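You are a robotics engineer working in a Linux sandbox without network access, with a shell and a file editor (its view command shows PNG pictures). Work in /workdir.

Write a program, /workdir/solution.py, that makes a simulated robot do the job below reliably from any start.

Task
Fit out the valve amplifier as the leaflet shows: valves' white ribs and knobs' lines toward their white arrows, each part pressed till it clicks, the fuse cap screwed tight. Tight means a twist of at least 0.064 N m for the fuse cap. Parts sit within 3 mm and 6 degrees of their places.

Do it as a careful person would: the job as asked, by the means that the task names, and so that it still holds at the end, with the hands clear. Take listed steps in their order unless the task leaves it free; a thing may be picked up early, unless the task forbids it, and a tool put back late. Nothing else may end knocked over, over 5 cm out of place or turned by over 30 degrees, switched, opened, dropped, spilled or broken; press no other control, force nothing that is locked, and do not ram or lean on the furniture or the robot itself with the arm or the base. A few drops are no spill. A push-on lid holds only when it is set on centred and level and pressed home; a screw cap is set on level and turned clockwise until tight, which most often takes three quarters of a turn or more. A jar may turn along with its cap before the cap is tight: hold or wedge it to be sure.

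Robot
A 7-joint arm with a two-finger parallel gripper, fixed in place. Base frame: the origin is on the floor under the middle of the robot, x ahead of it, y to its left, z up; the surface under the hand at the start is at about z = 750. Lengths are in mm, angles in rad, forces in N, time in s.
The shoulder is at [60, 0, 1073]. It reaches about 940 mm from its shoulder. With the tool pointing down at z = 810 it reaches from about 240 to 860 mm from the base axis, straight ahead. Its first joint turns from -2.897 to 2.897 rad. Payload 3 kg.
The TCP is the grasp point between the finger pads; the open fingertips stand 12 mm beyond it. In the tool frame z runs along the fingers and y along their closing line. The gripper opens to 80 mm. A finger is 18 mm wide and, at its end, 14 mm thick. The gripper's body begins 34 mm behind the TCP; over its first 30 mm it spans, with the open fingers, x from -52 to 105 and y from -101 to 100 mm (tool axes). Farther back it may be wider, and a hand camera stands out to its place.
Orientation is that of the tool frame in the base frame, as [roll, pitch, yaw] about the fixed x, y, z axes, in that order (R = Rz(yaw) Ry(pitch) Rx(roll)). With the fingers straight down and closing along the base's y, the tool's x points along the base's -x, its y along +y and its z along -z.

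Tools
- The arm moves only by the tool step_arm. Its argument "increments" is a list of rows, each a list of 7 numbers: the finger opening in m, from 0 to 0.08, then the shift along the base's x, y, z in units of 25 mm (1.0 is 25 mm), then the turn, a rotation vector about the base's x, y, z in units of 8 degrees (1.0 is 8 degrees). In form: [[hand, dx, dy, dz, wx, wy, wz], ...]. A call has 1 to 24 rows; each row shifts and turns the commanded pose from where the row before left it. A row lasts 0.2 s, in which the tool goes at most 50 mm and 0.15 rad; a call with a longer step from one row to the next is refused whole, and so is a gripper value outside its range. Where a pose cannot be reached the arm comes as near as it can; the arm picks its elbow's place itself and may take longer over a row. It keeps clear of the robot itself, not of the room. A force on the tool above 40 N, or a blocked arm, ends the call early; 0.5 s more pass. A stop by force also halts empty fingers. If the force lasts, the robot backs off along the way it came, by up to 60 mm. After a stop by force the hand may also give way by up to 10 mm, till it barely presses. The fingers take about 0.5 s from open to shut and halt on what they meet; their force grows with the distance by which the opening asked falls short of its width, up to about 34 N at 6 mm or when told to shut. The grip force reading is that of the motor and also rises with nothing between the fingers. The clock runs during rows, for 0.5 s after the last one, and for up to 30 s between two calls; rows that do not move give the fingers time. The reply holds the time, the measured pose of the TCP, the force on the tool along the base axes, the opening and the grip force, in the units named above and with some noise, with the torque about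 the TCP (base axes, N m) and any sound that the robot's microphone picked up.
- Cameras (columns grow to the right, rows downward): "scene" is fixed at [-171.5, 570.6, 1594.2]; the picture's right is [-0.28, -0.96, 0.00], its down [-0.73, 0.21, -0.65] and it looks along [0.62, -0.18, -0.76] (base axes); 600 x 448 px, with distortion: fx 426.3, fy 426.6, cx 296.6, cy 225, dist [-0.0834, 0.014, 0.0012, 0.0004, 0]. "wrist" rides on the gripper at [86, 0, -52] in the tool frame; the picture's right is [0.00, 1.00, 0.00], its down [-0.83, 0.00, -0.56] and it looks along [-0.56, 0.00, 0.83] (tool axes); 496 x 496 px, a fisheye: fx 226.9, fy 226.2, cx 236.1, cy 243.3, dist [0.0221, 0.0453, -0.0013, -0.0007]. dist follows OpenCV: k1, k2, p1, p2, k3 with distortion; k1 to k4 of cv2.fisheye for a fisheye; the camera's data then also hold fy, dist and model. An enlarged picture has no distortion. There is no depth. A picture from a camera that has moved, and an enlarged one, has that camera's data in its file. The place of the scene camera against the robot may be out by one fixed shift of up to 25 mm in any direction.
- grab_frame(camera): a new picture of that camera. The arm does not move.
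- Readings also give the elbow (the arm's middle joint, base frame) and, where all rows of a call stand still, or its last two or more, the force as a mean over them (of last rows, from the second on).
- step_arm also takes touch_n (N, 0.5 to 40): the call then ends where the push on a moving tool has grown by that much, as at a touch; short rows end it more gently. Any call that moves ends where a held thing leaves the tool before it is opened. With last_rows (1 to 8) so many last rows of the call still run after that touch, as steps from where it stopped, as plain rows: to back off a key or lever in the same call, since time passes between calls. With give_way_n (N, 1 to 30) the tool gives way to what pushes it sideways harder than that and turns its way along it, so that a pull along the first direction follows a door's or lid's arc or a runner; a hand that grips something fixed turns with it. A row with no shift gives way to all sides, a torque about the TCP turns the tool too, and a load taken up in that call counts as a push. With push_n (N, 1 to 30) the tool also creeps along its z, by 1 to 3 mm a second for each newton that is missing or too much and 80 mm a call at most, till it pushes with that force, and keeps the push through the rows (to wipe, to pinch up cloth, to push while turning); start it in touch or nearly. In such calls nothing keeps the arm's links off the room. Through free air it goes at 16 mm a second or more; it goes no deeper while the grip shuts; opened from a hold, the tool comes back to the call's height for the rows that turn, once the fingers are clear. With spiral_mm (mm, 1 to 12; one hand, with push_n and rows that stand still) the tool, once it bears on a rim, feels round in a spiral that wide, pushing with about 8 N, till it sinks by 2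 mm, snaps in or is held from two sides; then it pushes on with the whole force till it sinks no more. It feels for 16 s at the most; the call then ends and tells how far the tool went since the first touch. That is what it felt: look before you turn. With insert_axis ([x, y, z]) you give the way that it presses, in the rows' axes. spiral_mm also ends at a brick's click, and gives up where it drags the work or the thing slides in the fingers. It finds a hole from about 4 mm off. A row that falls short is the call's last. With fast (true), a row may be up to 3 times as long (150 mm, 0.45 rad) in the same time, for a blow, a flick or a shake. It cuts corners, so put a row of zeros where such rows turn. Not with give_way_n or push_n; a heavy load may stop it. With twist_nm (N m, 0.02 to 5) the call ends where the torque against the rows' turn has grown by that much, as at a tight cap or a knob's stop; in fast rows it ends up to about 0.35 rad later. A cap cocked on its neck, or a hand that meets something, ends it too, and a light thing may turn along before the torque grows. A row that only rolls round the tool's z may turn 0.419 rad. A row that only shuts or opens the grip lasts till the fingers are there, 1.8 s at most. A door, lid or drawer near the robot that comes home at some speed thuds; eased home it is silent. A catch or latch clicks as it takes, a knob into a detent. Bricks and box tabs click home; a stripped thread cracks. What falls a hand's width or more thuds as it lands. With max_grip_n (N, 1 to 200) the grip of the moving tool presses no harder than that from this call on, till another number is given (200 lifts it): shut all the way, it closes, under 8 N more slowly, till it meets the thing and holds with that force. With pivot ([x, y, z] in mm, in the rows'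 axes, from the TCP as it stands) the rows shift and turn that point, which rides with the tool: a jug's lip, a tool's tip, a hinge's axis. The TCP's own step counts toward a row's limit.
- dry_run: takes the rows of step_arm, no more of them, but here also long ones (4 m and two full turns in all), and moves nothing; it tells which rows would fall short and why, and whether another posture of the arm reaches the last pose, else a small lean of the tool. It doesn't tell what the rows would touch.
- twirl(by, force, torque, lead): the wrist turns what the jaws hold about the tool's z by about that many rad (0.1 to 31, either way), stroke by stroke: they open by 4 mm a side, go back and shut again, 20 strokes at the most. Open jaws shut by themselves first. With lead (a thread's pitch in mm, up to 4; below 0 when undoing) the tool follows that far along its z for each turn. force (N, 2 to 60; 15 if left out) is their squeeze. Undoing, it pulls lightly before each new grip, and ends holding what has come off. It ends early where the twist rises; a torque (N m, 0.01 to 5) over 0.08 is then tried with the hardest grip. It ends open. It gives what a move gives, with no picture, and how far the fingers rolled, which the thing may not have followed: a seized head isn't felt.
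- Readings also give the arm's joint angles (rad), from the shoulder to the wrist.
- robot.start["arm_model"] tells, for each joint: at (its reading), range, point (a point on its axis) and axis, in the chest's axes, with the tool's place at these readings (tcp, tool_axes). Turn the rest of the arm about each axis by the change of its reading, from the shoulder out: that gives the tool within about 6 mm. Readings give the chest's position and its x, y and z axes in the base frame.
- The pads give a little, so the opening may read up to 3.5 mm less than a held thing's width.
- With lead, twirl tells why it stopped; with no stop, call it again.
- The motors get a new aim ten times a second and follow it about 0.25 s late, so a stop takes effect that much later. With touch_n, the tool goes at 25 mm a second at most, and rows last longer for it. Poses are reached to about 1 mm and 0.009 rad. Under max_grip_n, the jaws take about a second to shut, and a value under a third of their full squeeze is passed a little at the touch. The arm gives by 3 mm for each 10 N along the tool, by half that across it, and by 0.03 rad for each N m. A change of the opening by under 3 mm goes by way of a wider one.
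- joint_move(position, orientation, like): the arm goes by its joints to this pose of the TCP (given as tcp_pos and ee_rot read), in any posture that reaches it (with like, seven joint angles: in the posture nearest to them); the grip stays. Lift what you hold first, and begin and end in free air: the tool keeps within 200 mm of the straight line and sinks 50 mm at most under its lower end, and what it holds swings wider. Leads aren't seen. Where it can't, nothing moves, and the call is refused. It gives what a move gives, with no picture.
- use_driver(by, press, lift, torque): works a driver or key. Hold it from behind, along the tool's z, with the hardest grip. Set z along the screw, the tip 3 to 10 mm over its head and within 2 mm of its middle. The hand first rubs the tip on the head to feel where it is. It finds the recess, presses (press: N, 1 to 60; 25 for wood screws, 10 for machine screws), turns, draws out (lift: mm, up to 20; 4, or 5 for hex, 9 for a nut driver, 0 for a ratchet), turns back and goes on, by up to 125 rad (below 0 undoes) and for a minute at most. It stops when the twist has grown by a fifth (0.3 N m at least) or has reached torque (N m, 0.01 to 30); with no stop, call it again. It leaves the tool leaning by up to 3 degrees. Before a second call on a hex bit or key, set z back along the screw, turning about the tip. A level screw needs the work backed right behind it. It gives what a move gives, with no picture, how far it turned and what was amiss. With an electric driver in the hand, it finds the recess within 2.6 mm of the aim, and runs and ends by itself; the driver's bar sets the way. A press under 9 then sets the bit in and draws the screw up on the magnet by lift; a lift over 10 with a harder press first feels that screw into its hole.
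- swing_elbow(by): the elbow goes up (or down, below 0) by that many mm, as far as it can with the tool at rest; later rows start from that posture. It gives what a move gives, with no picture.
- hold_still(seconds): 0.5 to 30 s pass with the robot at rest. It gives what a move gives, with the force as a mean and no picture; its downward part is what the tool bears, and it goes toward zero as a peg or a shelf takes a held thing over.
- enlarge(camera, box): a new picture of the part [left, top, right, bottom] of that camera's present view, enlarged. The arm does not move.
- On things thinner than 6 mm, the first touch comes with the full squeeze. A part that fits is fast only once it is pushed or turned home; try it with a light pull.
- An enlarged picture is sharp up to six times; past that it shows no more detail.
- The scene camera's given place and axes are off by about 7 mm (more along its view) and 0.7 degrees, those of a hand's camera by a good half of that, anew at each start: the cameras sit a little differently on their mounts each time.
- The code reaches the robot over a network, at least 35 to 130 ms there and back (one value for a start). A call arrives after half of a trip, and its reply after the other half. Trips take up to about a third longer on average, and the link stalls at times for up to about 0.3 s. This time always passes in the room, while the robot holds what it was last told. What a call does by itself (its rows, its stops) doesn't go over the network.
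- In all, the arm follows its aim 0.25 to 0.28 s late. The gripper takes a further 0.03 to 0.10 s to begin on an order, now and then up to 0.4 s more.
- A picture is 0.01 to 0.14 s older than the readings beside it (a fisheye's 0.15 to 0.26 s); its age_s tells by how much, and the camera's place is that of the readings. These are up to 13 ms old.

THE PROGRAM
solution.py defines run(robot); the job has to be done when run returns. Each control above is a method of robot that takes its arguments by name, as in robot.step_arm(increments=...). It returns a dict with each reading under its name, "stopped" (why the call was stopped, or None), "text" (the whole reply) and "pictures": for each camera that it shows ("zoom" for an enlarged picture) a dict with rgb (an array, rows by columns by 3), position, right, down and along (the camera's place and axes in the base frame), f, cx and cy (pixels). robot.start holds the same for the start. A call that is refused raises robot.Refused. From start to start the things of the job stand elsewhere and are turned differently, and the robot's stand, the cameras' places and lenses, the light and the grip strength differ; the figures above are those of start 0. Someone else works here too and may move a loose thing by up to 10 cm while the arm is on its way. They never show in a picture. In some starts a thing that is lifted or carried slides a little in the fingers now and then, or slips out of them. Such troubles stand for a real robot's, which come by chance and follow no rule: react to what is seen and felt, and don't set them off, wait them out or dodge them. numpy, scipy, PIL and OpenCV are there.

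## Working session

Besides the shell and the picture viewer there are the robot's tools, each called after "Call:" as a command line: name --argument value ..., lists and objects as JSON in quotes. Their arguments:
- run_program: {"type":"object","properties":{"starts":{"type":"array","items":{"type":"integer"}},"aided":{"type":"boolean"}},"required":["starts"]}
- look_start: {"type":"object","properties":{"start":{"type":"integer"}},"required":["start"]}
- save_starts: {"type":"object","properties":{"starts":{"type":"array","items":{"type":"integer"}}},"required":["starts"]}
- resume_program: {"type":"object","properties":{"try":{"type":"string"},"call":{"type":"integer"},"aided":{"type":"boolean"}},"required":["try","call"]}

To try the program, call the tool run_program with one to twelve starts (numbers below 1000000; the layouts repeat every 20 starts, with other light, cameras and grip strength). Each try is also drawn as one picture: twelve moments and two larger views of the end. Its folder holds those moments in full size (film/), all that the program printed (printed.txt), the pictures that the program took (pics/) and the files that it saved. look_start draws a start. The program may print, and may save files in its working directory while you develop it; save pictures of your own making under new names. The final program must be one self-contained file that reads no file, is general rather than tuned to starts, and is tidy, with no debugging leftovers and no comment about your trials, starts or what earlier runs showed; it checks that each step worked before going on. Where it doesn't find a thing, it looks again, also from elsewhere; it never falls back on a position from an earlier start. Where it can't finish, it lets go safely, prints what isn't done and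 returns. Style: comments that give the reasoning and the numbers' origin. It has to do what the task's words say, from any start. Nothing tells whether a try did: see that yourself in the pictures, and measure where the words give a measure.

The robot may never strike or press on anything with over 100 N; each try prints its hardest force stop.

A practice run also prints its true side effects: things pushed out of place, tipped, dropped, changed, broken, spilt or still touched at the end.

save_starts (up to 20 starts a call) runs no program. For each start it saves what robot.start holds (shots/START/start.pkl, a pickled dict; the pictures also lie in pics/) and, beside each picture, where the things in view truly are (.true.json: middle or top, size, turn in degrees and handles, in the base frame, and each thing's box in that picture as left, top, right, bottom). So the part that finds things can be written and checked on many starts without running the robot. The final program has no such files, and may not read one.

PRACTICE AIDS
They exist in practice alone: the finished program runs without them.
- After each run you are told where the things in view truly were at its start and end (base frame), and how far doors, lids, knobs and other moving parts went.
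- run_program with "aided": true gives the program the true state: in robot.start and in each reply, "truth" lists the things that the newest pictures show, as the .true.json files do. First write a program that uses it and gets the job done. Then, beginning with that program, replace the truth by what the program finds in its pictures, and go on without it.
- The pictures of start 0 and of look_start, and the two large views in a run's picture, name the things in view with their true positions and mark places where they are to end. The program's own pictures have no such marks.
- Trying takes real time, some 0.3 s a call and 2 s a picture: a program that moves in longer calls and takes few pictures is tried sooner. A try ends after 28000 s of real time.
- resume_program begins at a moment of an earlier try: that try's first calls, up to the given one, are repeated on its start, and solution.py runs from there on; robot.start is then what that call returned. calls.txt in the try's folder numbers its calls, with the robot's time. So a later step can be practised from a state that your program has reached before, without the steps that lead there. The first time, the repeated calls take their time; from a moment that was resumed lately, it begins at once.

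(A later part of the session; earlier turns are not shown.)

```bash
cd /workdir && cat src/d_chassis.py src/e_leaflet.py src/f_kinds.py src/g_plan.py
```

```text
# ---------------------------------------------------------------- the chassis

# Its frame lies on the table under its middle, u to the right and v to the back as seen from
# the front. The measures come from calibrated close pictures and from touching.
TABLE_Z = 750.0          # as given; the calibration measures it
DECK = 53.5
SOCKET_TOP = 69.5
SOCKETS = np.array([[u, -4.0, SOCKET_TOP] for u in (-128, -64, 0, 64, 128)])
PIN_HOLES = 8.73 * toward(22.5 + 45.0 * np.arange(8))     # eight dark dots in each white socket
HOLDER, PILOT = (-136.0, -61.0), (-88.0, -61.0)
SHAFTS = [(u, -61.0) for u in (-34.0, 20.0, 74.0, 128.0)]
CUPS = [(-34.0, 54.0), (34.0, 54.0)]
TRANSFORMERS = [((-154, 34), (-80, 80)), ((89, 34), (150, 80))]


def turned_match(image, seen, draw, yaws, scale):
    """Correlate a drawing, turned to each yaw, with a top view. Returns score, pixel, yaw.

    draw(points) gives the drawing's value and weight at points of its own frame.
    """
    reach = np.arange(-204.0, 204.1, scale)
    seen = seen.astype(np.float32)
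    image = np.where(seen > 0, image - np.median(image[seen > 0]), 0).astype(np.float32)
    best = (-1.0, None, None)
    for yaw in yaws:
        value, weight = (a.astype(np.float32) for a in draw(grid(reach, reach) @ spin(yaw)))

        def total(picture, kernel):
            return cv2.filter2D(picture, -1, kernel, borderType=cv2.BORDER_CONSTANT)

        count = np.maximum(total(seen, weight), 1.0)
        mean_i, mean_t = total(image, weight) / count, total(seen, weight * value) / count
        spread_i = np.maximum(total(image ** 2, weight) / count - mean_i ** 2, 0) + 0.01
        spread_t = np.maximum(total(seen, weight * value ** 2) / count - mean_t ** 2, 0) + 0.01
        score = (total(image, weight * value) / count - mean_i * mean_t) / np.sqrt(spread_i * spread_t)
        score *= np.sqrt(count / weight.sum())     # a half-hidden match counts for less
        pixel = np.unravel_index(score.argmax(), score.shape)
        if score[pixel] > best[0]:
            best = (float(score[pixel]), pixel, yaw)
    return best


def draw_deck(points):
    u, v = np.abs(points[..., 0]), np.abs(points[..., 1])
    return (u < 160) & (v < 85), (u < 180) & (v < 105)


def draw_fittings(points):
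    def near(places, radius):
        return np.any([np.linalg.norm(points[..., :2] - p[:2], axis=-1) < radius for p in places], 0)
    value = near(SOCKETS, 16) - 0.4 * near(np.array(CUPS), 19)
    return value, near(SOCKETS, 27) | near(np.array(CUPS), 30) | near(-np.array(CUPS), 30)


def spot_chassis(view):
    """Score and rough frame of the one large blue rectangle within the arm's reach."""
    points = grid(np.arange(-400.0, 1000, 6), np.arange(-1000.0, 1000, 6), TABLE_Z + DECK)
    seen = view.shows(points) & (np.linalg.norm(points - view.centre, axis=-1) < 1500)
    if seen.sum() < 1000:
        return 0.0, None
    # The deck is 0.3 to 0.45 bluer than the whitest things in view, grey metal about 0.1.
    light = lightness(view.rgb)
    blue = blueness(cv2.GaussianBlur(view.rgb, (0, 0), 1.0))
    blue -= np.median(blue[light > np.percentile(light, 97)])
    blue = view.sample(points, np.clip((blue - 0.15) / 0.2, 0, 1))
    score, pixel, yaw = turned_match(blue, seen, draw_deck, range(0, 180, 10), 6.0)
    origin = points[pixel] - DECK * UP
    return score, Frame(origin, yaw if toward(yaw + 90) @ origin > 0 else yaw - 180)


def find_sockets(view, rough):
    """Score and frame from the row of white sockets; the dark cups tell back from front."""
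    span = np.arange(-260.0, 260, 2)
    points = rough.world(grid(span, span, SOCKET_TOP))
    light = view.sample(points, cv2.GaussianBlur(lightness(view.rgb), (0, 0), 0.8))
    yaws = np.r_[np.arange(-20, 21, 2), np.arange(160, 201, 2)]
    score, pixel, yaw = turned_match(light, view.shows(points), draw_fittings, yaws, 2.0)
    return score, Frame(points[pixel] - SOCKET_TOP * UP, wrap(rough.yaw + yaw))


def pin_holes(view, chassis, sockets, search):
    """(point in the chassis frame, pixel) of the pin holes seen in these sockets."""
    scale, found = 0.25, []
    span = np.arange(-13.0, 13.01, scale)
    patch = grid(span, span)
    radius = np.linalg.norm(patch, axis=-1)
    dots = np.min(np.linalg.norm(patch[:, :, None] - PIN_HOLES, axis=-1), -1) < 1.6
    drawing = ndimage.gaussian_filter(np.where(radius < 4, 0.4, 1.0 - dots), 0.4 / scale).astype(np.float32)
    span = np.arange(-13.0 - search, 13.01 + search, scale)
    for socket in sockets:
        local = socket + grid(span, span)
        points = chassis.world(local)
        if not view.shows(chassis.world(socket)):
            continue
        grey = view.sample(points).mean(-1)
        match = cv2.matchTemplate(grey, drawing, cv2.TM_CCOEFF_NORMED, mask=(radius < 13).astype(np.float32))
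        _, score, _, (column, row) = cv2.minMaxLoc(np.nan_to_num(match, posinf=0, neginf=0))
        if score < 0.6:
            continue
        middle = local[row + len(drawing) // 2, column + len(drawing) // 2]
        for hole in PIN_HOLES:
            place = middle + hole
            for _ in range(3):   # the middle of the darkness within 2.9 mm, the gap to the next hole
                inside = np.linalg.norm(local - place, axis=-1) < 2.9
                white, black = np.percentile(grey[inside], 85), grey[inside].min()
                weight = np.maximum(0.75 * white + 0.25 * black - grey[inside], 0) + 1e-6
                place = weight @ local[inside] / weight.sum()
            if black < 0.75 * white and view.shows(chassis.world(place)):
                found.append((socket + hole, view.project(chassis.world(place))))
    return found


def fit_chassis(sightings, chassis, mount, calibrate):
    """Fit the chassis frame (with calibrate also its height and the camera's mount) to pin holes.

    sightings holds (view, pin holes). Returns frame, mount and the typical miss in mm.
    """
    sightings = [(view, *map(np.array, zip(*holes))) for view, holes in sightings if holes]
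    start = np.r_[chassis.origin[:2], chassis.yaw, chassis.origin[2], mount]
    free = 10 if calibrate else 3

    def unpack(values):
        full = np.r_[values, start[free:]]
        return Frame(full[[0, 1, 3]], full[2]), full[4:]

    def misses(values):
        frame, trial = unpack(values)
        out = []
        for view, local, pixels in sightings:
            view.remount(trial)
            points = frame.world(local)
            mm_per_pixel = (points - view.centre) @ view.axes[2] / view.picture["f"]
            out.append((view.project(points) - pixels) * mm_per_pixel[:, None])
        return np.concatenate(out).ravel()

    values = least_squares(misses, start[:free], loss="soft_l1", f_scale=0.15, x_scale="jac").x
    return *unpack(values), float(np.median(np.abs(misses(values))))


# ---------------------------------------------------------------- the leaflet

# An A3 sheet on a stand, measured in pictures: it leans back by 30 degrees. It is by far the
# tallest thing near the work, so the hand has to know where it stands. Its frame lies on the
# table under the middle of its lower edge.
SHEET_HALF_WIDTH, SHEET_LOW, SHEET_HIGH, SHEET_LEAN = 211.0, 4.0, 308.0, np.radians(30.0)


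def on_sheet(across, up):
    across, up = np.broadcast_arrays(across, up)
    return np.stack([across, up * np.sin(SHEET_LEAN), up * np.cos(SHEET_LEAN)], -1).reshape(-1, 3)


def sheet_border(inset):
    across, up = np.linspace(-190, 190, 16), np.linspace(25, 285, 14)
    side = SHEET_HALF_WIDTH - inset
    return np.vstack([on_sheet(across, SHEET_LOW + inset), on_sheet(across, SHEET_HIGH - inset),
                      on_sheet(side, up), on_sheet(-side, up)])


def climb(score, start, steps, halvings):
    """Hill climbing on a shrinking grid; score rates rows of candidates."""
    best, steps = np.array(start, float), np.array(steps, float)
    moves = np.array(list(product((0, -1, 1), repeat=len(best))))
    for _ in range(40):
        values = score(best + moves * steps)
        pick = values.argmax()
        best = best + moves[pick] * steps
        if pick == 0:
            steps, halvings = steps / 2, halvings - 1
        if halvings < 0:
            break
    return best, float(values[pick])


def find_leaflet(views, chassis, near=None):
    """Score (0 to 1) and frame of the sheet, by its white margin against the darker room."""
    # Wood has little blue, so paper stands out most in that channel.
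    maps = [np.log(cv2.GaussianBlur(view.rgb[..., 2], (0, 0), 0.8) + 8) for view in views]

    def score(places, inset):
        turn = np.radians(places[:, 2:3])

        def place(local):
            x, y, z = local.T
            return np.stack([places[:, :1] + x * np.cos(turn) - y * np.sin(turn),
                             places[:, 1:2] + x * np.sin(turn) + y * np.cos(turn),
                             chassis.origin[2] + z + 0 * turn], -1)

        inner, outer = place(sheet_border(inset)), place(sheet_border(-inset))
        total = 0.0
        for view, blue in zip(views, maps):
            paper = np.clip(view.sample(inner, blue) - np.percentile(blue, 95) + 1.0, 0, 0.5) / 0.5
            step = np.clip(view.sample(inner, blue) - view.sample(outer, blue), -0.3, 0.9) / 0.9
            total = total + (paper * step * view.shows(outer)).mean(1)
        return total / len(views)

    if near is None:
        spots = chassis.world(grid(np.arange(-700, 701, 20), np.arange(-220, 241, 20))).reshape(-1, 3)
        places = np.array([[x, y, chassis.yaw + turn] for x, y, _ in spots for turn in range(-32, 33, 8)])
        places = places[np.argsort(-score(places, 16.0))[:5]]
    else:
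        places = [[*near.origin[:2], near.yaw]]
    fits = []
    for place in places:
        for inset in (12.0, 6.0, 3.0):
            place, value = climb(lambda rows: score(rows, inset), place, [inset, inset, inset / 4], 2)
        fits.append((value, Frame(np.r_[place[:2], chassis.origin[2]], place[2])))
    return max(fits, key=lambda fit: fit[0])


# ---------------------------------------------------------------- the parts

@dataclass(frozen=True, eq=False)
class Kind:
    """A kind of part. All are round; heights count from the foot (a valve's spigot tip).

    Shapes and colours were measured in close pictures, seats by touch.
    """
    name: str
    outline: tuple      # (height, radius) from the foot up: the room that it takes
    rims: tuple         # the same for the circles that show as edges
    patch: tuple        # the same for the two ends of a band of even colour
    colour: tuple       # that colour, see tint
    grips: tuple        # heights for the TCP, the firmest first; the pads reach 12 lower
    width: float        # what the opening reads when it is held
    stands: float       # its foot over the table, on the board or in the tray
    sits: float         # its foot over the table once it is home
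    entry: float        # how far above home it first meets its seat
    mark: float = None  # where its rib or line has to point, in the chassis frame
    sinks: float = -1.0  # up to this height its seat hides it
    squeeze: float = 25.0
    sure: float = 0.26  # the least rating that counts as seen, see match

    @property
    def levels(self):
        """Where its foot may be: all but the valves, which need their holes, can stand on the table too."""
        return (self.stands, 0.0) if self.outline[0][1] > self.radius / 2 else (self.stands,)

    @property
    def height(self):
        return self.outline[-1][0]

    @property
    def radius(self):
        return max(radius for _, radius in self.outline)


def valve(name, glass, getter, colour, grips):
    """Valves share a base; they differ in its colour, the glass and the silver getter on top."""
    # Their arrows are in front of the sockets.
    return Kind(name, ((0, 4), (13.9, 4), (14, 15), (32, 15), (32.1, 13), *glass), ((15.2, 14.8), (32, 14.5), *getter),
                ((17, 14.8), (30, 14.8)), colour, grips, width=26.0, stands=6.0, sits=55.7, entry=14.0, mark=-90.0)


FUSE = Kind("fuse", ((0, 3.2), (32, 3.2)), ((0.3, 3.1), (5, 3.0), (25.8, 3.1), (31.4, 3.1)),
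            ((15, 3), (23, 3)), (-0.3, 0.02, -0.03),
            (35.5,), width=5.9, stands=6.0, sits=54.0, entry=23.0, sinks=24.0, squeeze=15.0, sure=0.32)
JEWEL = Kind("lamp jewel", ((0, 10.4), (10, 10.4), (10.9, 8.8), (16.5, 7.8), (20, 3.5)),
             ((-0.3, 10.4), (10.9, 8.8), (16.5, 7.8), (20, 3.5)), ((15, 8), (19, 4.5)), (-1.55, 1.37, -0.1),
             (14.5, 16.5), width=18.7, stands=6.0, sits=58.4, entry=14.0)
CAP = Kind("fuse cap", ((0, 11.5), (20.8, 11.5), (22, 4)), ((-0.4, 11.4), (20.8, 11.35)),
           ((3, 11.4), (19, 11.4)), (-1.55, 0.14, -0.18),
           (18.0, 21.0), width=22.2, stands=6.0, sits=72.7, entry=13.5, sure=0.42)
KNOB = Kind("pointer knob", ((0, 13), (3, 13), (3.5, 10.6), (19.3, 9.8)), ((1.5, 13), (3.5, 10.6), (19.15, 9.1)),
            ((19.2, 3), (19.2, 7.5)), (0.0, 0.01, -0.05),
            (18.0, 21.0, 24.0), width=19.6, stands=6.0, sits=57.7, entry=12.0, mark=90.0)   # arrows behind
CAPACITOR = Kind("capacitor", ((0, 17), (56.7, 17)), ((0.8, 16.9), (55.15, 17.1), (56.65, 13.55)),
                 ((44, 17), (56.6, 15)), (-0.3, 0.25, -1.45),
                 (46.0, 52.0, 56.0), width=33.5, stands=20.0, sits=54.4, entry=11.0, sinks=12.0)
SHIELD = Kind("valve shield", ((0, 19.8), (77.7, 19.8)), ((-0.5, 19.8), (75.45, 19.8), (77.55, 17.75), (77.6, 8)),
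              ((77.6, 10), (77.6, 16)), (-0.65, 0.07, 0.06),
              (66.0, 73.0, 77.0), width=39.5, stands=20.0, sits=54.3, entry=71.0)
PREAMP = valve("preamp valve", ((61, 13), (69, 6)), ((60.5, 12.8), (66.2, 11.7)),
               (-1.48, 0.14, -0.19), (56.0, 62.0, 65.0))
OUTPUT = valve("output valve", ((82, 13.5), (90, 6)), ((81.2, 13.3), (87, 12.2)),
               (-1.12, 0.36, -0.42), (76.0, 83.0))
RECTIFIER = valve("rectifier valve", ((69, 19), (83, 13.5), (94, 13.5), (102, 6)), ((93.6, 13.4), (98.6, 11.9)),
                  (-1.35, 0.76, -0.24), (95.5,))
FUSE_STAND = ((0, 8.9), (11.6, 8.9))    # the black block that the fuse is stuck in

# The leaflet's steps 2 to 8 (step 1 is the bare chassis): what goes where.
STEPS = [(FUSE, HOLDER), (JEWEL, PILOT), (CAP, HOLDER),
         *[(KNOB, shaft) for shaft in SHAFTS],
         *[(CAPACITOR, cup) for cup in CUPS],
         *[(PREAMP, socket) for socket in SOCKETS[3:]],
         *[(SHIELD, socket) for socket in SOCKETS[3:]],
         (RECTIFIER, SOCKETS[0]), *[(OUTPUT, socket) for socket in SOCKETS[1:3]]]


@dataclass(eq=False)
class Part:
    """A part and its place, in the base frame or, while it is held, in tool axes."""
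    kind: Kind
    foot: np.ndarray
    turn: np.ndarray = field(default_factory=lambda: np.eye(3))   # columns: mark, sideways, axis
    sunk: float = -1.0    # up to this height it is hidden in a stand or a seat

    @property
    def middle(self):
        return self.at(self.kind.height / 2 * UP)

    @property
    def top(self):
        return self.at(self.kind.height * UP)

    def overlaps(self, other):
        return np.linalg.norm((self.foot - other.foot)[:2]) < self.kind.radius + other.kind.radius - 3

    def at(self, local):
        return np.asarray(local, float) @ self.turn.T + self.foot

    def moved(self, shift=np.zeros(3), rotation=np.zeros(3)):
        """Shifted, and turned about its middle by a rotation vector."""
        turn = Rotation.from_rotvec(rotation, degrees=True).as_matrix()
        return Part(self.kind, self.middle + shift + turn @ (self.foot - self.middle), turn @ self.turn, self.sunk)

    def box(self, margin):
        reach = self.kind.radius + margin
        return self.at(corners([(-reach, -reach, 0), (reach, reach, self.kind.height)]))

    def in_tool(self, pose):
        return Part(self.kind, (self.foot - pose[:3]) @ axes(pose), axes(pose).T @ self.turn)

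    def in_room(self, pose):
        return Part(self.kind, axes(pose) @ self.foot + pose[:3], axes(pose) @ self.turn)

    def pose_to_put(self, foot, turn):
        """The tool pose that brings this held part to that place."""
        tool = turn @ self.turn.T
        return pose_from(foot - tool @ self.foot, tool)


# ---------------------------------------------------------------- keeping clear

def round_points(outline):
    """Points about 5 mm apart on the side and the top of an upright round thing."""
    heights, radii = np.transpose(outline)
    rings = [(z, np.interp(z, heights, radii)) for z in np.arange(heights[0], heights[-1], 8.0)]
    rings += [*outline, *[(heights[-1], r) for r in np.arange(1.0, radii[-1], 6.0)]]
    return np.vstack([r * toward(np.linspace(0, 360, int(1.3 * r) + 3, endpoint=False)) + z * UP for z, r in rings])


def block_points(low, high, bottom, top):
    """Points on the top and the sides of a level box."""
    xs, ys = (np.linspace(a, b, int((b - a) / 7) + 2) for a, b in zip(low, high))
    lid = grid(xs, ys)
    rim = np.vstack([lid[0], lid[-1], lid[:, 0], lid[:, -1]])
    return np.vstack([lid.reshape(-1, 3) + top * UP, *[rim + z * UP for z in np.arange(top - 12, bottom, -12)]])


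def chassis_points():
    posts = [(HOLDER, ((DECK, 11.5), (67, 11.5), (67.1, 7), (77, 7))),
             (PILOT, ((DECK, 10.6), (57, 10.6), (57.1, 5), (72, 5))),
             *[(shaft, ((DECK, 7), (58, 7), (58.1, 3.2), (70, 3.2))) for shaft in SHAFTS],
             *[(socket, ((DECK, 17), (SOCKET_TOP, 16))) for socket in SOCKETS],
             *[(cup, ((DECK, 21), (65, 21))) for cup in CUPS]]
    return np.vstack([block_points((-160, -85), (160, 85), 0, DECK),
                      *[block_points(low, high, DECK, 111.0) for low, high in TRANSFORMERS],
                      *[round_points(outline) + [*place[:2], 0] for place, outline in posts]])


def leaflet_points():
    across, up = np.linspace(-SHEET_HALF_WIDTH, SHEET_HALF_WIDTH, 43), np.linspace(SHEET_LOW, SHEET_HIGH, 39)
    # Its prop runs from the top edge down to the table some 45 mm farther back.
    prop = on_sheet(across, SHEET_HIGH)[:, None] + np.linspace(0, 1, 20)[:, None] * [0, 45, -265]
    return np.vstack([on_sheet(*np.meshgrid(across, up)), prop[[0, -1]].reshape(-1, 3)])


def clearance(poses, points, opening, held=None):
    """The least gap (up to 30) between the points and the hand, with its part, at these poses.

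    The fingers are placed more exactly than the far ends of the hand, so their gap counts double.
    """
    low, high = np.moveaxis(hand_boxes(opening), 1, 0)
    weight = np.where(np.arange(len(low)) < 4, 1.0, 2.0)
    least = 30.0
    for pose, tool in zip(poses, axes(np.array(poses))):
        local = (points - pose[:3]) @ tool
        local = local[(np.abs(local[:, :2]) < 140).all(1) & (local[:, 2] < 140)]
        close = local[local[:, 2] < 30, None]
        gaps = np.linalg.norm(np.maximum(np.maximum(low - close, close - high), 0), axis=-1) * weight
        least = gaps.min(initial=least)
        if held:
            x, y, z = ((local - held.foot) @ held.turn).T
            gaps = np.hypot(np.maximum(np.hypot(x, y) - held.kind.radius, 0), z - np.clip(z, 0, held.kind.height))
            least = gaps.min(initial=least)
    return float(least)


ROOMY, TIGHT = 9.0, 3.0   # gaps: ample, and the least that the errors of sight and arm allow
SPARE = 11.0              # the open fingers stand this much wider than the part


def rating(pose, points, opening):
    """The cost of working straight down onto this pose: 0 where it is roomy, inf where it can't be."""
    if not (in_reach(pose) and in_reach(shifted(pose, 110 * UP))):
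        return np.inf
    gap = clearance([shifted(pose, rise * UP) for rise in (0, 15, 40)], points, opening)
    return np.inf if gap < TIGHT else 6.0 * max(ROOMY - gap, 0)


def best_placing(held, foot, yaw, points, heading):
    """Cost and pose for putting the held part upright at foot: turned to yaw or, with yaw None,
    so that the hand heads as nearly along heading as there is room."""
    points = points[np.linalg.norm((points - foot)[:, :2], axis=1) > 9]   # not the seat itself
    if yaw is None:
        plain = heading - held.pose_to_put(foot, np.eye(3))[3]
        options = [(0.05 * abs(turn), plain + turn) for turn in sorted(range(-100, 101, 10), key=abs)]
    else:
        options = [(0.0, yaw)]
    best = (np.inf, None)
    for cost, angle in options:
        if cost < best[0]:
            pose = held.pose_to_put(foot, spin(angle))
            best = min(best, (cost + rating(pose, points, held.kind.width + SPARE), pose), key=lambda b: b[0])
    return best


def best_grasp(part, points, heading, onward):
    """Cost and pose of the best grasp from above of an upright part.

    heading is the preferred one; onward(held) is the cost of putting the part down so held.
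    A tilt leaves the pads upright and gains reach. A roll tips the part, so it comes last.
    """
    options = [(0.08 * abs(turn) + 0.3 * abs(tilt) + 4.0 * rank + (25 + 2.0 * abs(roll) if roll else 0),
                turn, tilt, roll, height)
               for turn in range(-120, 121, 6) for tilt in (0, 8, 16, 24, -8) for roll in (0, -5, 5, -10, 10, -15, 15)
               for rank, height in enumerate(part.kind.grips)]
    best = (np.inf, None)
    for cost, turn, tilt, roll, height in sorted(options):
        if cost >= best[0]:
            break
        pose = pose_at(part.at(height * UP), heading + turn, tilt, roll)
        cost += rating(pose, points, part.kind.width + SPARE)
        if cost < best[0]:
            cost += onward(part.in_tool(pose_at(pose[:3], heading + turn, tilt)))
            best = min(best, (cost, pose), key=lambda b: b[0])
    return best


def route(start, goal, floor, points, opening, held, front):
    """Corners of a way that goes up, across and down, at floor or as much higher as leaves 14 mm of room.

    Where the leaflet is in the way it bends toward front.
    """
    def level(pose, height):
        return np.r_[pose[:2], height, pose[3:]]

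    lowest = max(start[2], goal[2], floor)
    options = [(rise + 0.5 * bend, rise, bend) for rise in np.arange(0, 1140 - lowest, 10) for bend in (0, 70, 140)]
    for _, rise, bend in sorted(options) or [(0, 0, 0)]:
        first, last = level(start, lowest + rise), level(goal, lowest + rise)
        way = [first, shifted((first + last) / 2, bend * front), last] if bend else [first, last]
        poses = [first] + [pose for a, b in zip(way, way[1:]) for pose in between(a, b, 15.0, 8.0)]
        if all(clearance(poses[k::4], points, opening, held) >= 14 for k in range(min(4, len(poses)))):
            return way + [goal]
    raise Trouble("there is no clear way for the hand")
```

```bash
cd /workdir && cat src/h_sight.py src/i_bench.py
```

```text
# ---------------------------------------------------------------- seeing parts

LEVEL = np.eye(6)[:2]    # the freedoms of a standing part: shifts along x and y


def in_sight(part, view, points):
    """Which of these points (in the part's frame) neither the part itself nor the hand hides."""
    rims = np.array(part.kind.rims, float)
    rays = (view.centre - part.foot) @ part.turn - points
    rises = np.geomspace(0.3, np.ptp(rims[:, 0]), 24)[:, None]
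    x, y, z = np.moveaxis(points[:, None] + rises * (rays / rays[:, 2:])[:, None], -1, 0)
    return ~(np.hypot(x, y) < np.interp(z, *rims.T, 0, 0) - 0.15).any(1) & view.shows(part.at(points))


def contour(part, view):
    """Points (in the part's frame) and tangents of those of its rims and side lines that show."""
    eye = (view.centre - part.foot) @ part.turn
    rims = np.array(part.kind.rims, float)
    angles = bearing(eye) + np.arange(0, 360, 10.0)
    points = [radius * toward(angles) + height * UP for height, radius in rims]
    tangents = [toward(angles + 90)] * len(rims)
    for (low, wide), (high, narrow) in zip(rims, rims[1:]):
        # Rays graze a cone at this angle to either side of the direction toward the eye.
        cosine = (wide + (eye[2] - low) * (narrow - wide) / (high - low)) / (np.hypot(*eye[:2]) + 1e-9)
        if high - low > 2.5 and abs(cosine) < 0.8:
            shares = np.linspace(0.1, 0.9, int(np.clip(12 * (high - low) / (wide + narrow), 4, 16)))[:, None]
            for side in toward(bearing(eye) + np.degrees(np.arccos(cosine)) * np.array([-1, 1])):
                start, end = wide * side + low * UP, narrow * side + high * UP
                points.append(start + shares * (end - start))
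                tangents.append(np.tile(unit(end - start), (len(shares), 1)))
    points, tangents = np.vstack(points), np.vstack(tangents)
    seen = in_sight(part, view, points) & (points[:, 2] >= part.sunk)
    return points[seen], tangents[seen]


def fit_part(view, part, freedoms=LEVEL, reach=4):
    """Move the part's model until its contour lies on the picture's edges. Returns score and part.

    Each freedom is a row of shift and rotation vector; up to reach times each is searched.
    The score is 0.35 to 0.7 for a true match and near 0 for clutter.
    """
    value, scale = 0.0, view.scale(part.middle)
    for blur in (0.7, 0.35, 0.15):
        points, tangents = contour(part, view)
        if len(points) < 30:
            return 0.0, part
        pixels = view.project(part.at(points))
        across = -doubled(*unit(view.project(part.at(points + 0.1 * tangents)) - pixels).T)
        slopes = np.array([view.project(part.moved(*np.split(row, 2)).at(points)) - pixels for row in freedoms])
        edges = view.edges(blur / scale)

        def score(rows):
            return (read_at(edges, pixels + np.tensordot(rows, slopes, 1)) * across).sum(-1).mean(-1)

        starts = np.array(list(product(np.linspace(-reach, reach, 3 * reach + 1), repeat=len(freedoms))))
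        best, value = climb(score, starts[score(starts).argmax()], [blur / 2] * len(freedoms), 2)
        part, reach = part.moved(*np.split(best @ freedoms, 2)), 0
    return value, part


def tint(rgb, white):
    """Lightness, redness and blueness as logarithms against white, which cancels the light."""
    red, green, blue = np.log((rgb + 10) / (white + 10))
    return np.array([green, red - green, blue - green])


def colour_miss(view, part, white):
    """How far the part's colour is off, in units of what shade and reflections can change."""
    kind = part.kind
    angles = bearing((view.centre - part.foot) @ part.turn) + np.linspace(-50, 50, 9)
    points = np.vstack([radius * toward(angles) + height * UP for height, radius in np.linspace(*kind.patch, 4)])
    points = points[in_sight(part, view, points)]
    if len(points) < 12:
        return np.inf
    seen = tint(np.median(view.sample(part.at(points)), 0), white)
    return np.abs((seen - kind.colour) / ([0.5, 0.12, 0.15] + np.abs(kind.colour) * [0, 0.2, 0.25])).max()


def match(view, part, white, reach=2):
    """Fit a standing part, and rate it by both its edges and its colour."""
    score, part = fit_part(view, part, reach=reach)
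    miss = colour_miss(view, part, white)
    return (score - 0.1 * miss if miss < 1.6 else 0.0), part


def rim_peaks(view, kind, spot, half):
    """Likely places for the kind's foot around spot, from circles in top views at its rims' heights."""
    pitch = 0.8
    span = np.arange(-half, half, pitch)
    ring = grid(*[np.arange(-26, 27) * pitch] * 2)
    total = 0.0
    for height, radius in kind.rims:
        edges = edge_map(view.sample(spot + grid(span, span, height)), 1.0)
        weight = np.exp(-(np.linalg.norm(ring, axis=-1) - radius) ** 2)
        kernel = doubled(*np.moveaxis(unit(ring), -1, 0)[:2]) * (weight / weight.sum())[..., None]
        total = total + sum(cv2.filter2D(edges[..., k], -1, kernel[..., k]) for k in (0, 1)) / len(kind.rims)
    rows, columns = np.nonzero((total == ndimage.maximum_filter(total, 11)) & (total > 0.1))
    return (spot + grid(span, span)[rows, columns])[np.argsort(-total[rows, columns])[:25]]


def off_sight_line(view, point, others):
    """How far the others lie from the line of sight to point."""
    return np.linalg.norm(np.cross(others - view.centre, unit(point - view.centre)), axis=-1)


def find_parts(view, kinds, spot, half, white, fixed):
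    """The upright parts of these kinds within half of a spot on the table, the surest first.

    fixed holds points of the chassis and the leaflet, whose fittings and drawings look like parts.
    """
    rated = []
    for kind in kinds:
        for level in kind.levels:
            # A part just outside the window would fall inside it if taken to stand lower.
            for foot in rim_peaks(view, kind, spot + level * UP, half if level else half - 20):
                part = Part(kind, foot, sunk=FUSE_STAND[-1][0] if kind is FUSE else -1.0)
                if colour_miss(view, part, white) < 3 and off_sight_line(view, part.top, fixed).min() > 8:
                    rate, part = match(view, part, white)
                    rated.append((rate - (0 if level else 0.06), part))
    parts = []
    # Tall parts come first: a glint on a valve passes for the fuse, and its dark top for the cap.
    for rate, part in sorted(rated, key=lambda found: (found[1].kind.height < 40, -found[0])):
        # Two readings of one thing share its place or the line of sight to its top.
        twice = any(part.overlaps(other) or off_sight_line(view, part.top, other.top) < other.kind.radius
                    for other in parts)
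        if rate > part.kind.sure and not twice and view.shows(np.array([part.foot, part.top])).all():
            parts.append(part)
    return parts


def read_rib(view, part):
    """The angle of a valve's white rib from the model's mark, or None if it doesn't show."""
    # Farther round than 80 degrees the white socket shows beside the base.
    angles = bearing((view.centre - part.foot) @ part.turn) + np.arange(-80.0, 80.1, 0.5)
    # The rib is a bar 3 mm (11 degrees) wide; its outline is centred on its own middle, at radius 15.8.
    points = 15.8 * toward(angles) + np.arange(23.0, 31.0)[:, None, None] * UP
    blue = np.log(np.median(view.sample(part.at(points))[..., 2], 0) + 10)
    bar = ndimage.uniform_filter1d(blue, 12)
    lead = np.minimum(bar[28:-28] - bar[:-56], bar[28:-28] - bar[56:])    # against 14 degrees to each side
    peak = lead.argmax() + 28
    if lead.max() < 0.35:
        return None
    near = slice(peak - 24, peak + 25)
    weight = np.clip((blue[near] - blue[peak]) / lead.max() + 0.7, 0, 0.4)
    return wrap(weight @ angles[near] / weight.sum())


def read_line(view, part):
    """The angle of the black line on a knob from the model's mark, or None if it doesn't show."""
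    span = np.arange(-8.0, 8.01, 0.1)
    points = grid(span, span, 19.4)
    light = lightness(view.sample(part.at(points)))
    # The line is 2 mm wide; closing gaps of 3.5 mm wipes it out but leaves the hand's shadow.
    dark = ndimage.grey_closing(light, size=35) - light
    inside = np.linalg.norm(points[..., :2], axis=-1) < 7.8    # the flutes begin at 8.5
    points, dark = points[inside], dark[inside]
    depth = np.percentile(dark, 97)    # the line covers 7 % of that circle
    if depth < 0.35:
        return None
    weight = np.clip(dark / depth - 0.45, 0, 0.2)
    middle = weight @ points / weight.sum()
    along = bearing(weight @ doubled(*(points - middle).T[:2])) / 2
    return wrap(along if toward(along) @ middle > 0 else along + 180)


def with_mark(view, part):
    """The part turned so that its mark lies where the picture has it, or None."""
    angle = 0.0 if part.kind.mark is None else (read_line if part.kind is KNOB else read_rib)(view, part)
    return None if angle is None else part.moved(rotation=angle * part.turn[:, 2])


def as_held(view, part, tool):
    """The part in the fingers as the view has it; tool holds the tool's axes.

    One view can hardly tell a slide toward the camera from one upward, so the simplest account
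    wins: no slide, then one along a single axis, then one with a tilt.
    """
    x, y, z, tilt = *np.hstack([tool.T, np.zeros((3, 3))]), np.r_[0, 0, 0, 2 * tool[:, 1]]
    fits = [(max(fit_part(view, part, np.array([x, y]), 1)[0], 0.2), part)]
    for freedoms, reach, doubt in (([z, y / 12], 12, 0.04), ([x, y / 8], 8, 0.08), ([x, z, tilt], 6, 0.16)):
        score, slid = fit_part(view, part, np.array(freedoms), reach)
        if np.linalg.norm(slid.foot - part.foot) > 2.5:    # less is within the errors of sight
            fits.append((score - doubt, slid))
    return max(fits, key=lambda fit: fit[0])[1]


def as_seated(view, part):
    """The part as it stands on or up to 15 mm over its seat, with its mark read, or None."""
    sideways = unit(np.cross(part.middle - view.centre, UP))
    score, seen = fit_part(view, part.moved(5 * UP), np.array([[*UP, 0, 0, 0], [*sideways / 5, 0, 0, 0]]), 10)
    return with_mark(view, seen) if score > 0.22 else None


# ---------------------------------------------------------------- knowing the bench

# Where to look for parts, as (u, v, height) in the chassis frame, turn and slant of the view.
# The first looks go to the two sides of the chassis, where there is room to lay parts out;
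# tall parts hide one another, so that side is seen from above too. The rest go all round.
FIRST_LOOKS = [((-290, -110, 10), 0, 18), ((310, -35, 60), 0, 25), ((310, -35, 60), 0, 8)]
MORE_LOOKS = [(spot, turn, slant) for turn, slant in ((0, 20), (40, 30), (-40, 30))
              for spot in ((-290, -110, 10), (310, -35, 60), (0, -200, 10), (-290, 90, 10), (290, -220, 10))]
TALLEST = RECTIFIER.stands + RECTIFIER.height


class Bench:
    """What is known about the things on the table, and the looks that find it out."""

    def __init__(self, robot):
        self.arm = Arm(robot)
        self.chassis = self.leaflet = None
        self.white = None     # how the white sockets look in this light
        self.loose = []       # parts seen on the table
        self.fitted = []      # parts on the chassis, in its frame
        self.stands = []      # points of the fuse's stand, once the fuse is out of it
        self.held = None      # the part in the fingers, in tool axes

    @property
    def heading(self):
        """The heading at which the camera is in front of the chassis and looks at it."""
        return self.chassis.yaw + 90

    def fixtures(self):
        """Points of all that stays where it is."""
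        own = [chassis_points(), *[part.at(round_points(part.kind.outline)) for part in self.fitted]]
        return np.vstack([self.chassis.world(np.vstack(own)), self.leaflet.world(leaflet_points())])

    def obstacles(self, without=None):
        rest = [part for part in self.loose if not (without and part.overlaps(without))]
        return np.vstack([self.fixtures(), *self.stands, *[part.at(round_points(part.kind.outline)) for part in rest]])

    # ---- moving about

    def check_hold(self):
        if self.held and self.arm.opening < 0.7 * self.held.kind.width:
            name, self.held = self.held.kind.name, None
            raise Trouble(f"the {name} has left the fingers")

    def go(self, *goals, **how):
        """A move that should meet nothing."""
        why = self.arm.move(*goals, **how)
        self.check_hold()
        if why:
            raise Trouble(f"a move was {why}")

    def travel(self, goal):
        """Go to goal above everything known, and above any part that may have been overlooked."""
        arm = self.arm
        hanging = max(12.0, self.held.foot[2] if self.held else 0.0)
        floor = self.chassis.origin[2] + TALLEST + 12 + hanging
        self.go(*route(arm.aim, goal, floor, self.obstacles(), max(arm.jaws, arm.opening), self.held,
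                       -toward(self.heading)), rest=2)

    def soar(self, goal):
        """Go to goal while nothing is known yet, no lower than the leaflet's top allows."""
        start = self.arm.aim
        height = max(start[2], goal[2], TABLE_Z + 330)
        self.go(np.r_[start[:2], height, start[3:]], np.r_[goal[:2], height, goal[3:]], goal, rest=2)

    def look_from(self, point, distance, turn, slant, tilt=0.0):
        """Bring the camera there (see looking_at); False if the hand has no reach or room for it."""
        for lean in (tilt, tilt + 12):     # leaning gains reach; the line of sight stays the same
            pose = looking_at(point, distance, self.heading + turn, lean, slant + lean - tilt)
            if in_reach(pose) and clearance([pose], self.obstacles(), self.arm.jaws) > 20:
                self.travel(pose)
                return True
        return False

    # ---- getting one's bearings

    def outlooks(self):
        """Pairs of pictures in which to search for the chassis: those of the start, then from all round."""
        arm, start = self.arm, self.arm.robot.start
        yield View(start["pictures"]["wrist"], start), View(start["pictures"]["scene"])
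        for angle in (0, 50, 100, -50, -100):
            self.soar(pose_at(380 * toward(angle) + (TABLE_Z + 400) * UP, angle))
            yield arm.picture(), arm.picture("scene")

    def find_bearings(self):
        """Find the chassis and the leaflet, and calibrate the hand camera."""
        for views in self.outlooks():
            _, rough = max((spot_chassis(view) for view in views), key=lambda found: found[0])
            over = None if rough is None else pose_at(rough.world([0, -60, 330]), rough.yaw + 90)
            if over is None or not in_reach(over):
                continue
            for pose in (over, shifted(over, 50 * UP - 70 * toward(over[3]))):
                self.soar(pose)
                overview = self.arm.picture()
                sockets, self.chassis = find_sockets(overview, rough)
                sheet, self.leaflet = find_leaflet([overview], self.chassis)
                # True matches score about 0.7 and 0.5.
                if sockets > 0.5 and sheet > 0.3 and self.calibrate():
                    overview.remount(self.arm.mount)
                    _, self.leaflet = find_leaflet([overview], self.chassis, self.leaflet)
                    return
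        raise Trouble("the amplifier and its leaflet are not to be seen")

    def calibrate(self):
        """Fit the chassis and the camera's mount to the pin holes, seen from five sides.

        The mount is off by some 4 mm and 0.4 degrees, and the parts need about 1 mm.
        """
        arm, sightings = self.arm, []
        row = SOCKETS[[0, -1]] + [[-25, 0, 0], [25, 0, 0]]
        for distance, turn, slant, tilt in ((280, 0, 25, 0), (220, 75, 30, 0), (210, 10, 34, 15),
                                            (230, -10, 20, -15), (220, -75, 30, 0)):
            if self.look_from(self.chassis.world(SOCKETS[2]), distance, turn, slant, tilt):
                view = arm.zoom(self.chassis.world(row))
                holes = pin_holes(view, self.chassis, SOCKETS, 12)
                if len(holes) >= 16:
                    sightings.append((view, holes))
                    self.chassis, _, _ = fit_chassis(sightings[:1], self.chassis, arm.mount, False)
        if len(sightings) < 4:
            return False
        chassis, mount, miss = fit_chassis(sightings, self.chassis, arm.mount, True)
        if miss > 0.3:    # a sound fit misses by less than 0.1
            return False
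        self.chassis, arm.mount = chassis, mount
        tops = chassis.world((SOCKETS[:, None] + 12.5 * toward(np.arange(0, 360, 10))).reshape(-1, 3))
        self.white = np.median(np.vstack([view.sample(tops[view.shows(tops)]) for view, _ in sightings]), 0)
        return True

    def follow_chassis(self, place):
        """Check by the empty sockets near a place that the chassis has stayed put, and follow it if not."""
        near = SOCKETS[np.argsort(np.linalg.norm(SOCKETS[:, :2] - place[:2], axis=1))[:3]]
        view = self.arm.zoom(self.chassis.world(np.vstack([near + [20, 20, 0], near - [20, 20, 0]])))
        holes = pin_holes(view, self.chassis, SOCKETS, 12)
        if len(holes) >= 16:     # two sockets, for the turn
            seen, _, miss = fit_chassis([(view, holes)], self.chassis, self.arm.mount, False)
            spot = [*place[:2], SOCKET_TOP]
            # One view is good to 2.5 mm, the calibration to less than 1.
            if miss < 0.3 and np.linalg.norm(seen.world(spot) - self.chassis.world(spot)) > 3.0:
                self.chassis = seen

    # ---- finding parts

    def note_parts(self, spot, half):
        """Take a picture of the table within half of spot and note the parts in it. Returns both.

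        A note that isn't confirmed stays: its part may just be hidden, and the hand must spare it.
        """
        view = self.arm.zoom(spot + corners([(-0.75 * half, -0.75 * half, 0), (0.75 * half, 0.75 * half, 0)]))
        wanted = [kind for kind, _ in STEPS[len(self.fitted):]]
        kinds = []
        for kind in dict.fromkeys(wanted):
            gaps = [np.linalg.norm((part.foot - spot)[:2]) for part in self.loose if part.kind is kind]
            # A kind that is all accounted for elsewhere could only give false hits here.
            if len(gaps) < wanted.count(kind) or min(gaps) < half + 100:
                kinds.append(kind)
        seen = find_parts(view, kinds, np.r_[spot[:2], self.chassis.origin[2]], half, self.white, self.fixtures())
        for index, part in enumerate(seen):
            # Until its mark has been read, take a part to stand as it will on the chassis.
            part = part.moved(rotation=(self.chassis.yaw + (part.kind.mark or 0.0)) * UP)
            seen[index] = with_mark(view, part) or part
            self.loose = [old for old in self.loose if not (old.kind is part.kind and old.overlaps(part))]
            self.loose.append(seen[index])
        return seen

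    def survey(self, looks, until=None):
        """Take these looks, or as many as it takes to see a part of the kind until."""
        for spot, turn, slant in looks:
            if any(part.kind is until for part in self.loose):
                return
            if self.look_from(self.chassis.world(spot), 300, turn, slant):
                self.note_parts(self.chassis.world(spot), 150)

    def confirm(self, part, turn):
        """Look at a noted part from nearer by. Returns it as seen now, or None if it is gone."""
        # Ribs and colours show from the side; the thin fuse's place shows best from above.
        slants = (12, 30) if part.kind is FUSE else (30, 12)
        for side, slant in (*product([turn], slants), (turn + 40, 25), (turn - 40, 25)):
            if self.look_from(part.middle, 220, side, slant):
                seen = [new for new in self.note_parts(part.middle, 110) if new.kind is part.kind]
                again = next((new for new in seen if new.overlaps(part)), None)
                wanted = sum(kind is part.kind for kind, _ in STEPS[len(self.fitted):])
                if again or len(seen) >= wanted:    # it is there, or all of its kind are elsewhere
                    break
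        else:
            again = None
        if part in self.loose:
            self.loose.remove(part)
        return again
```

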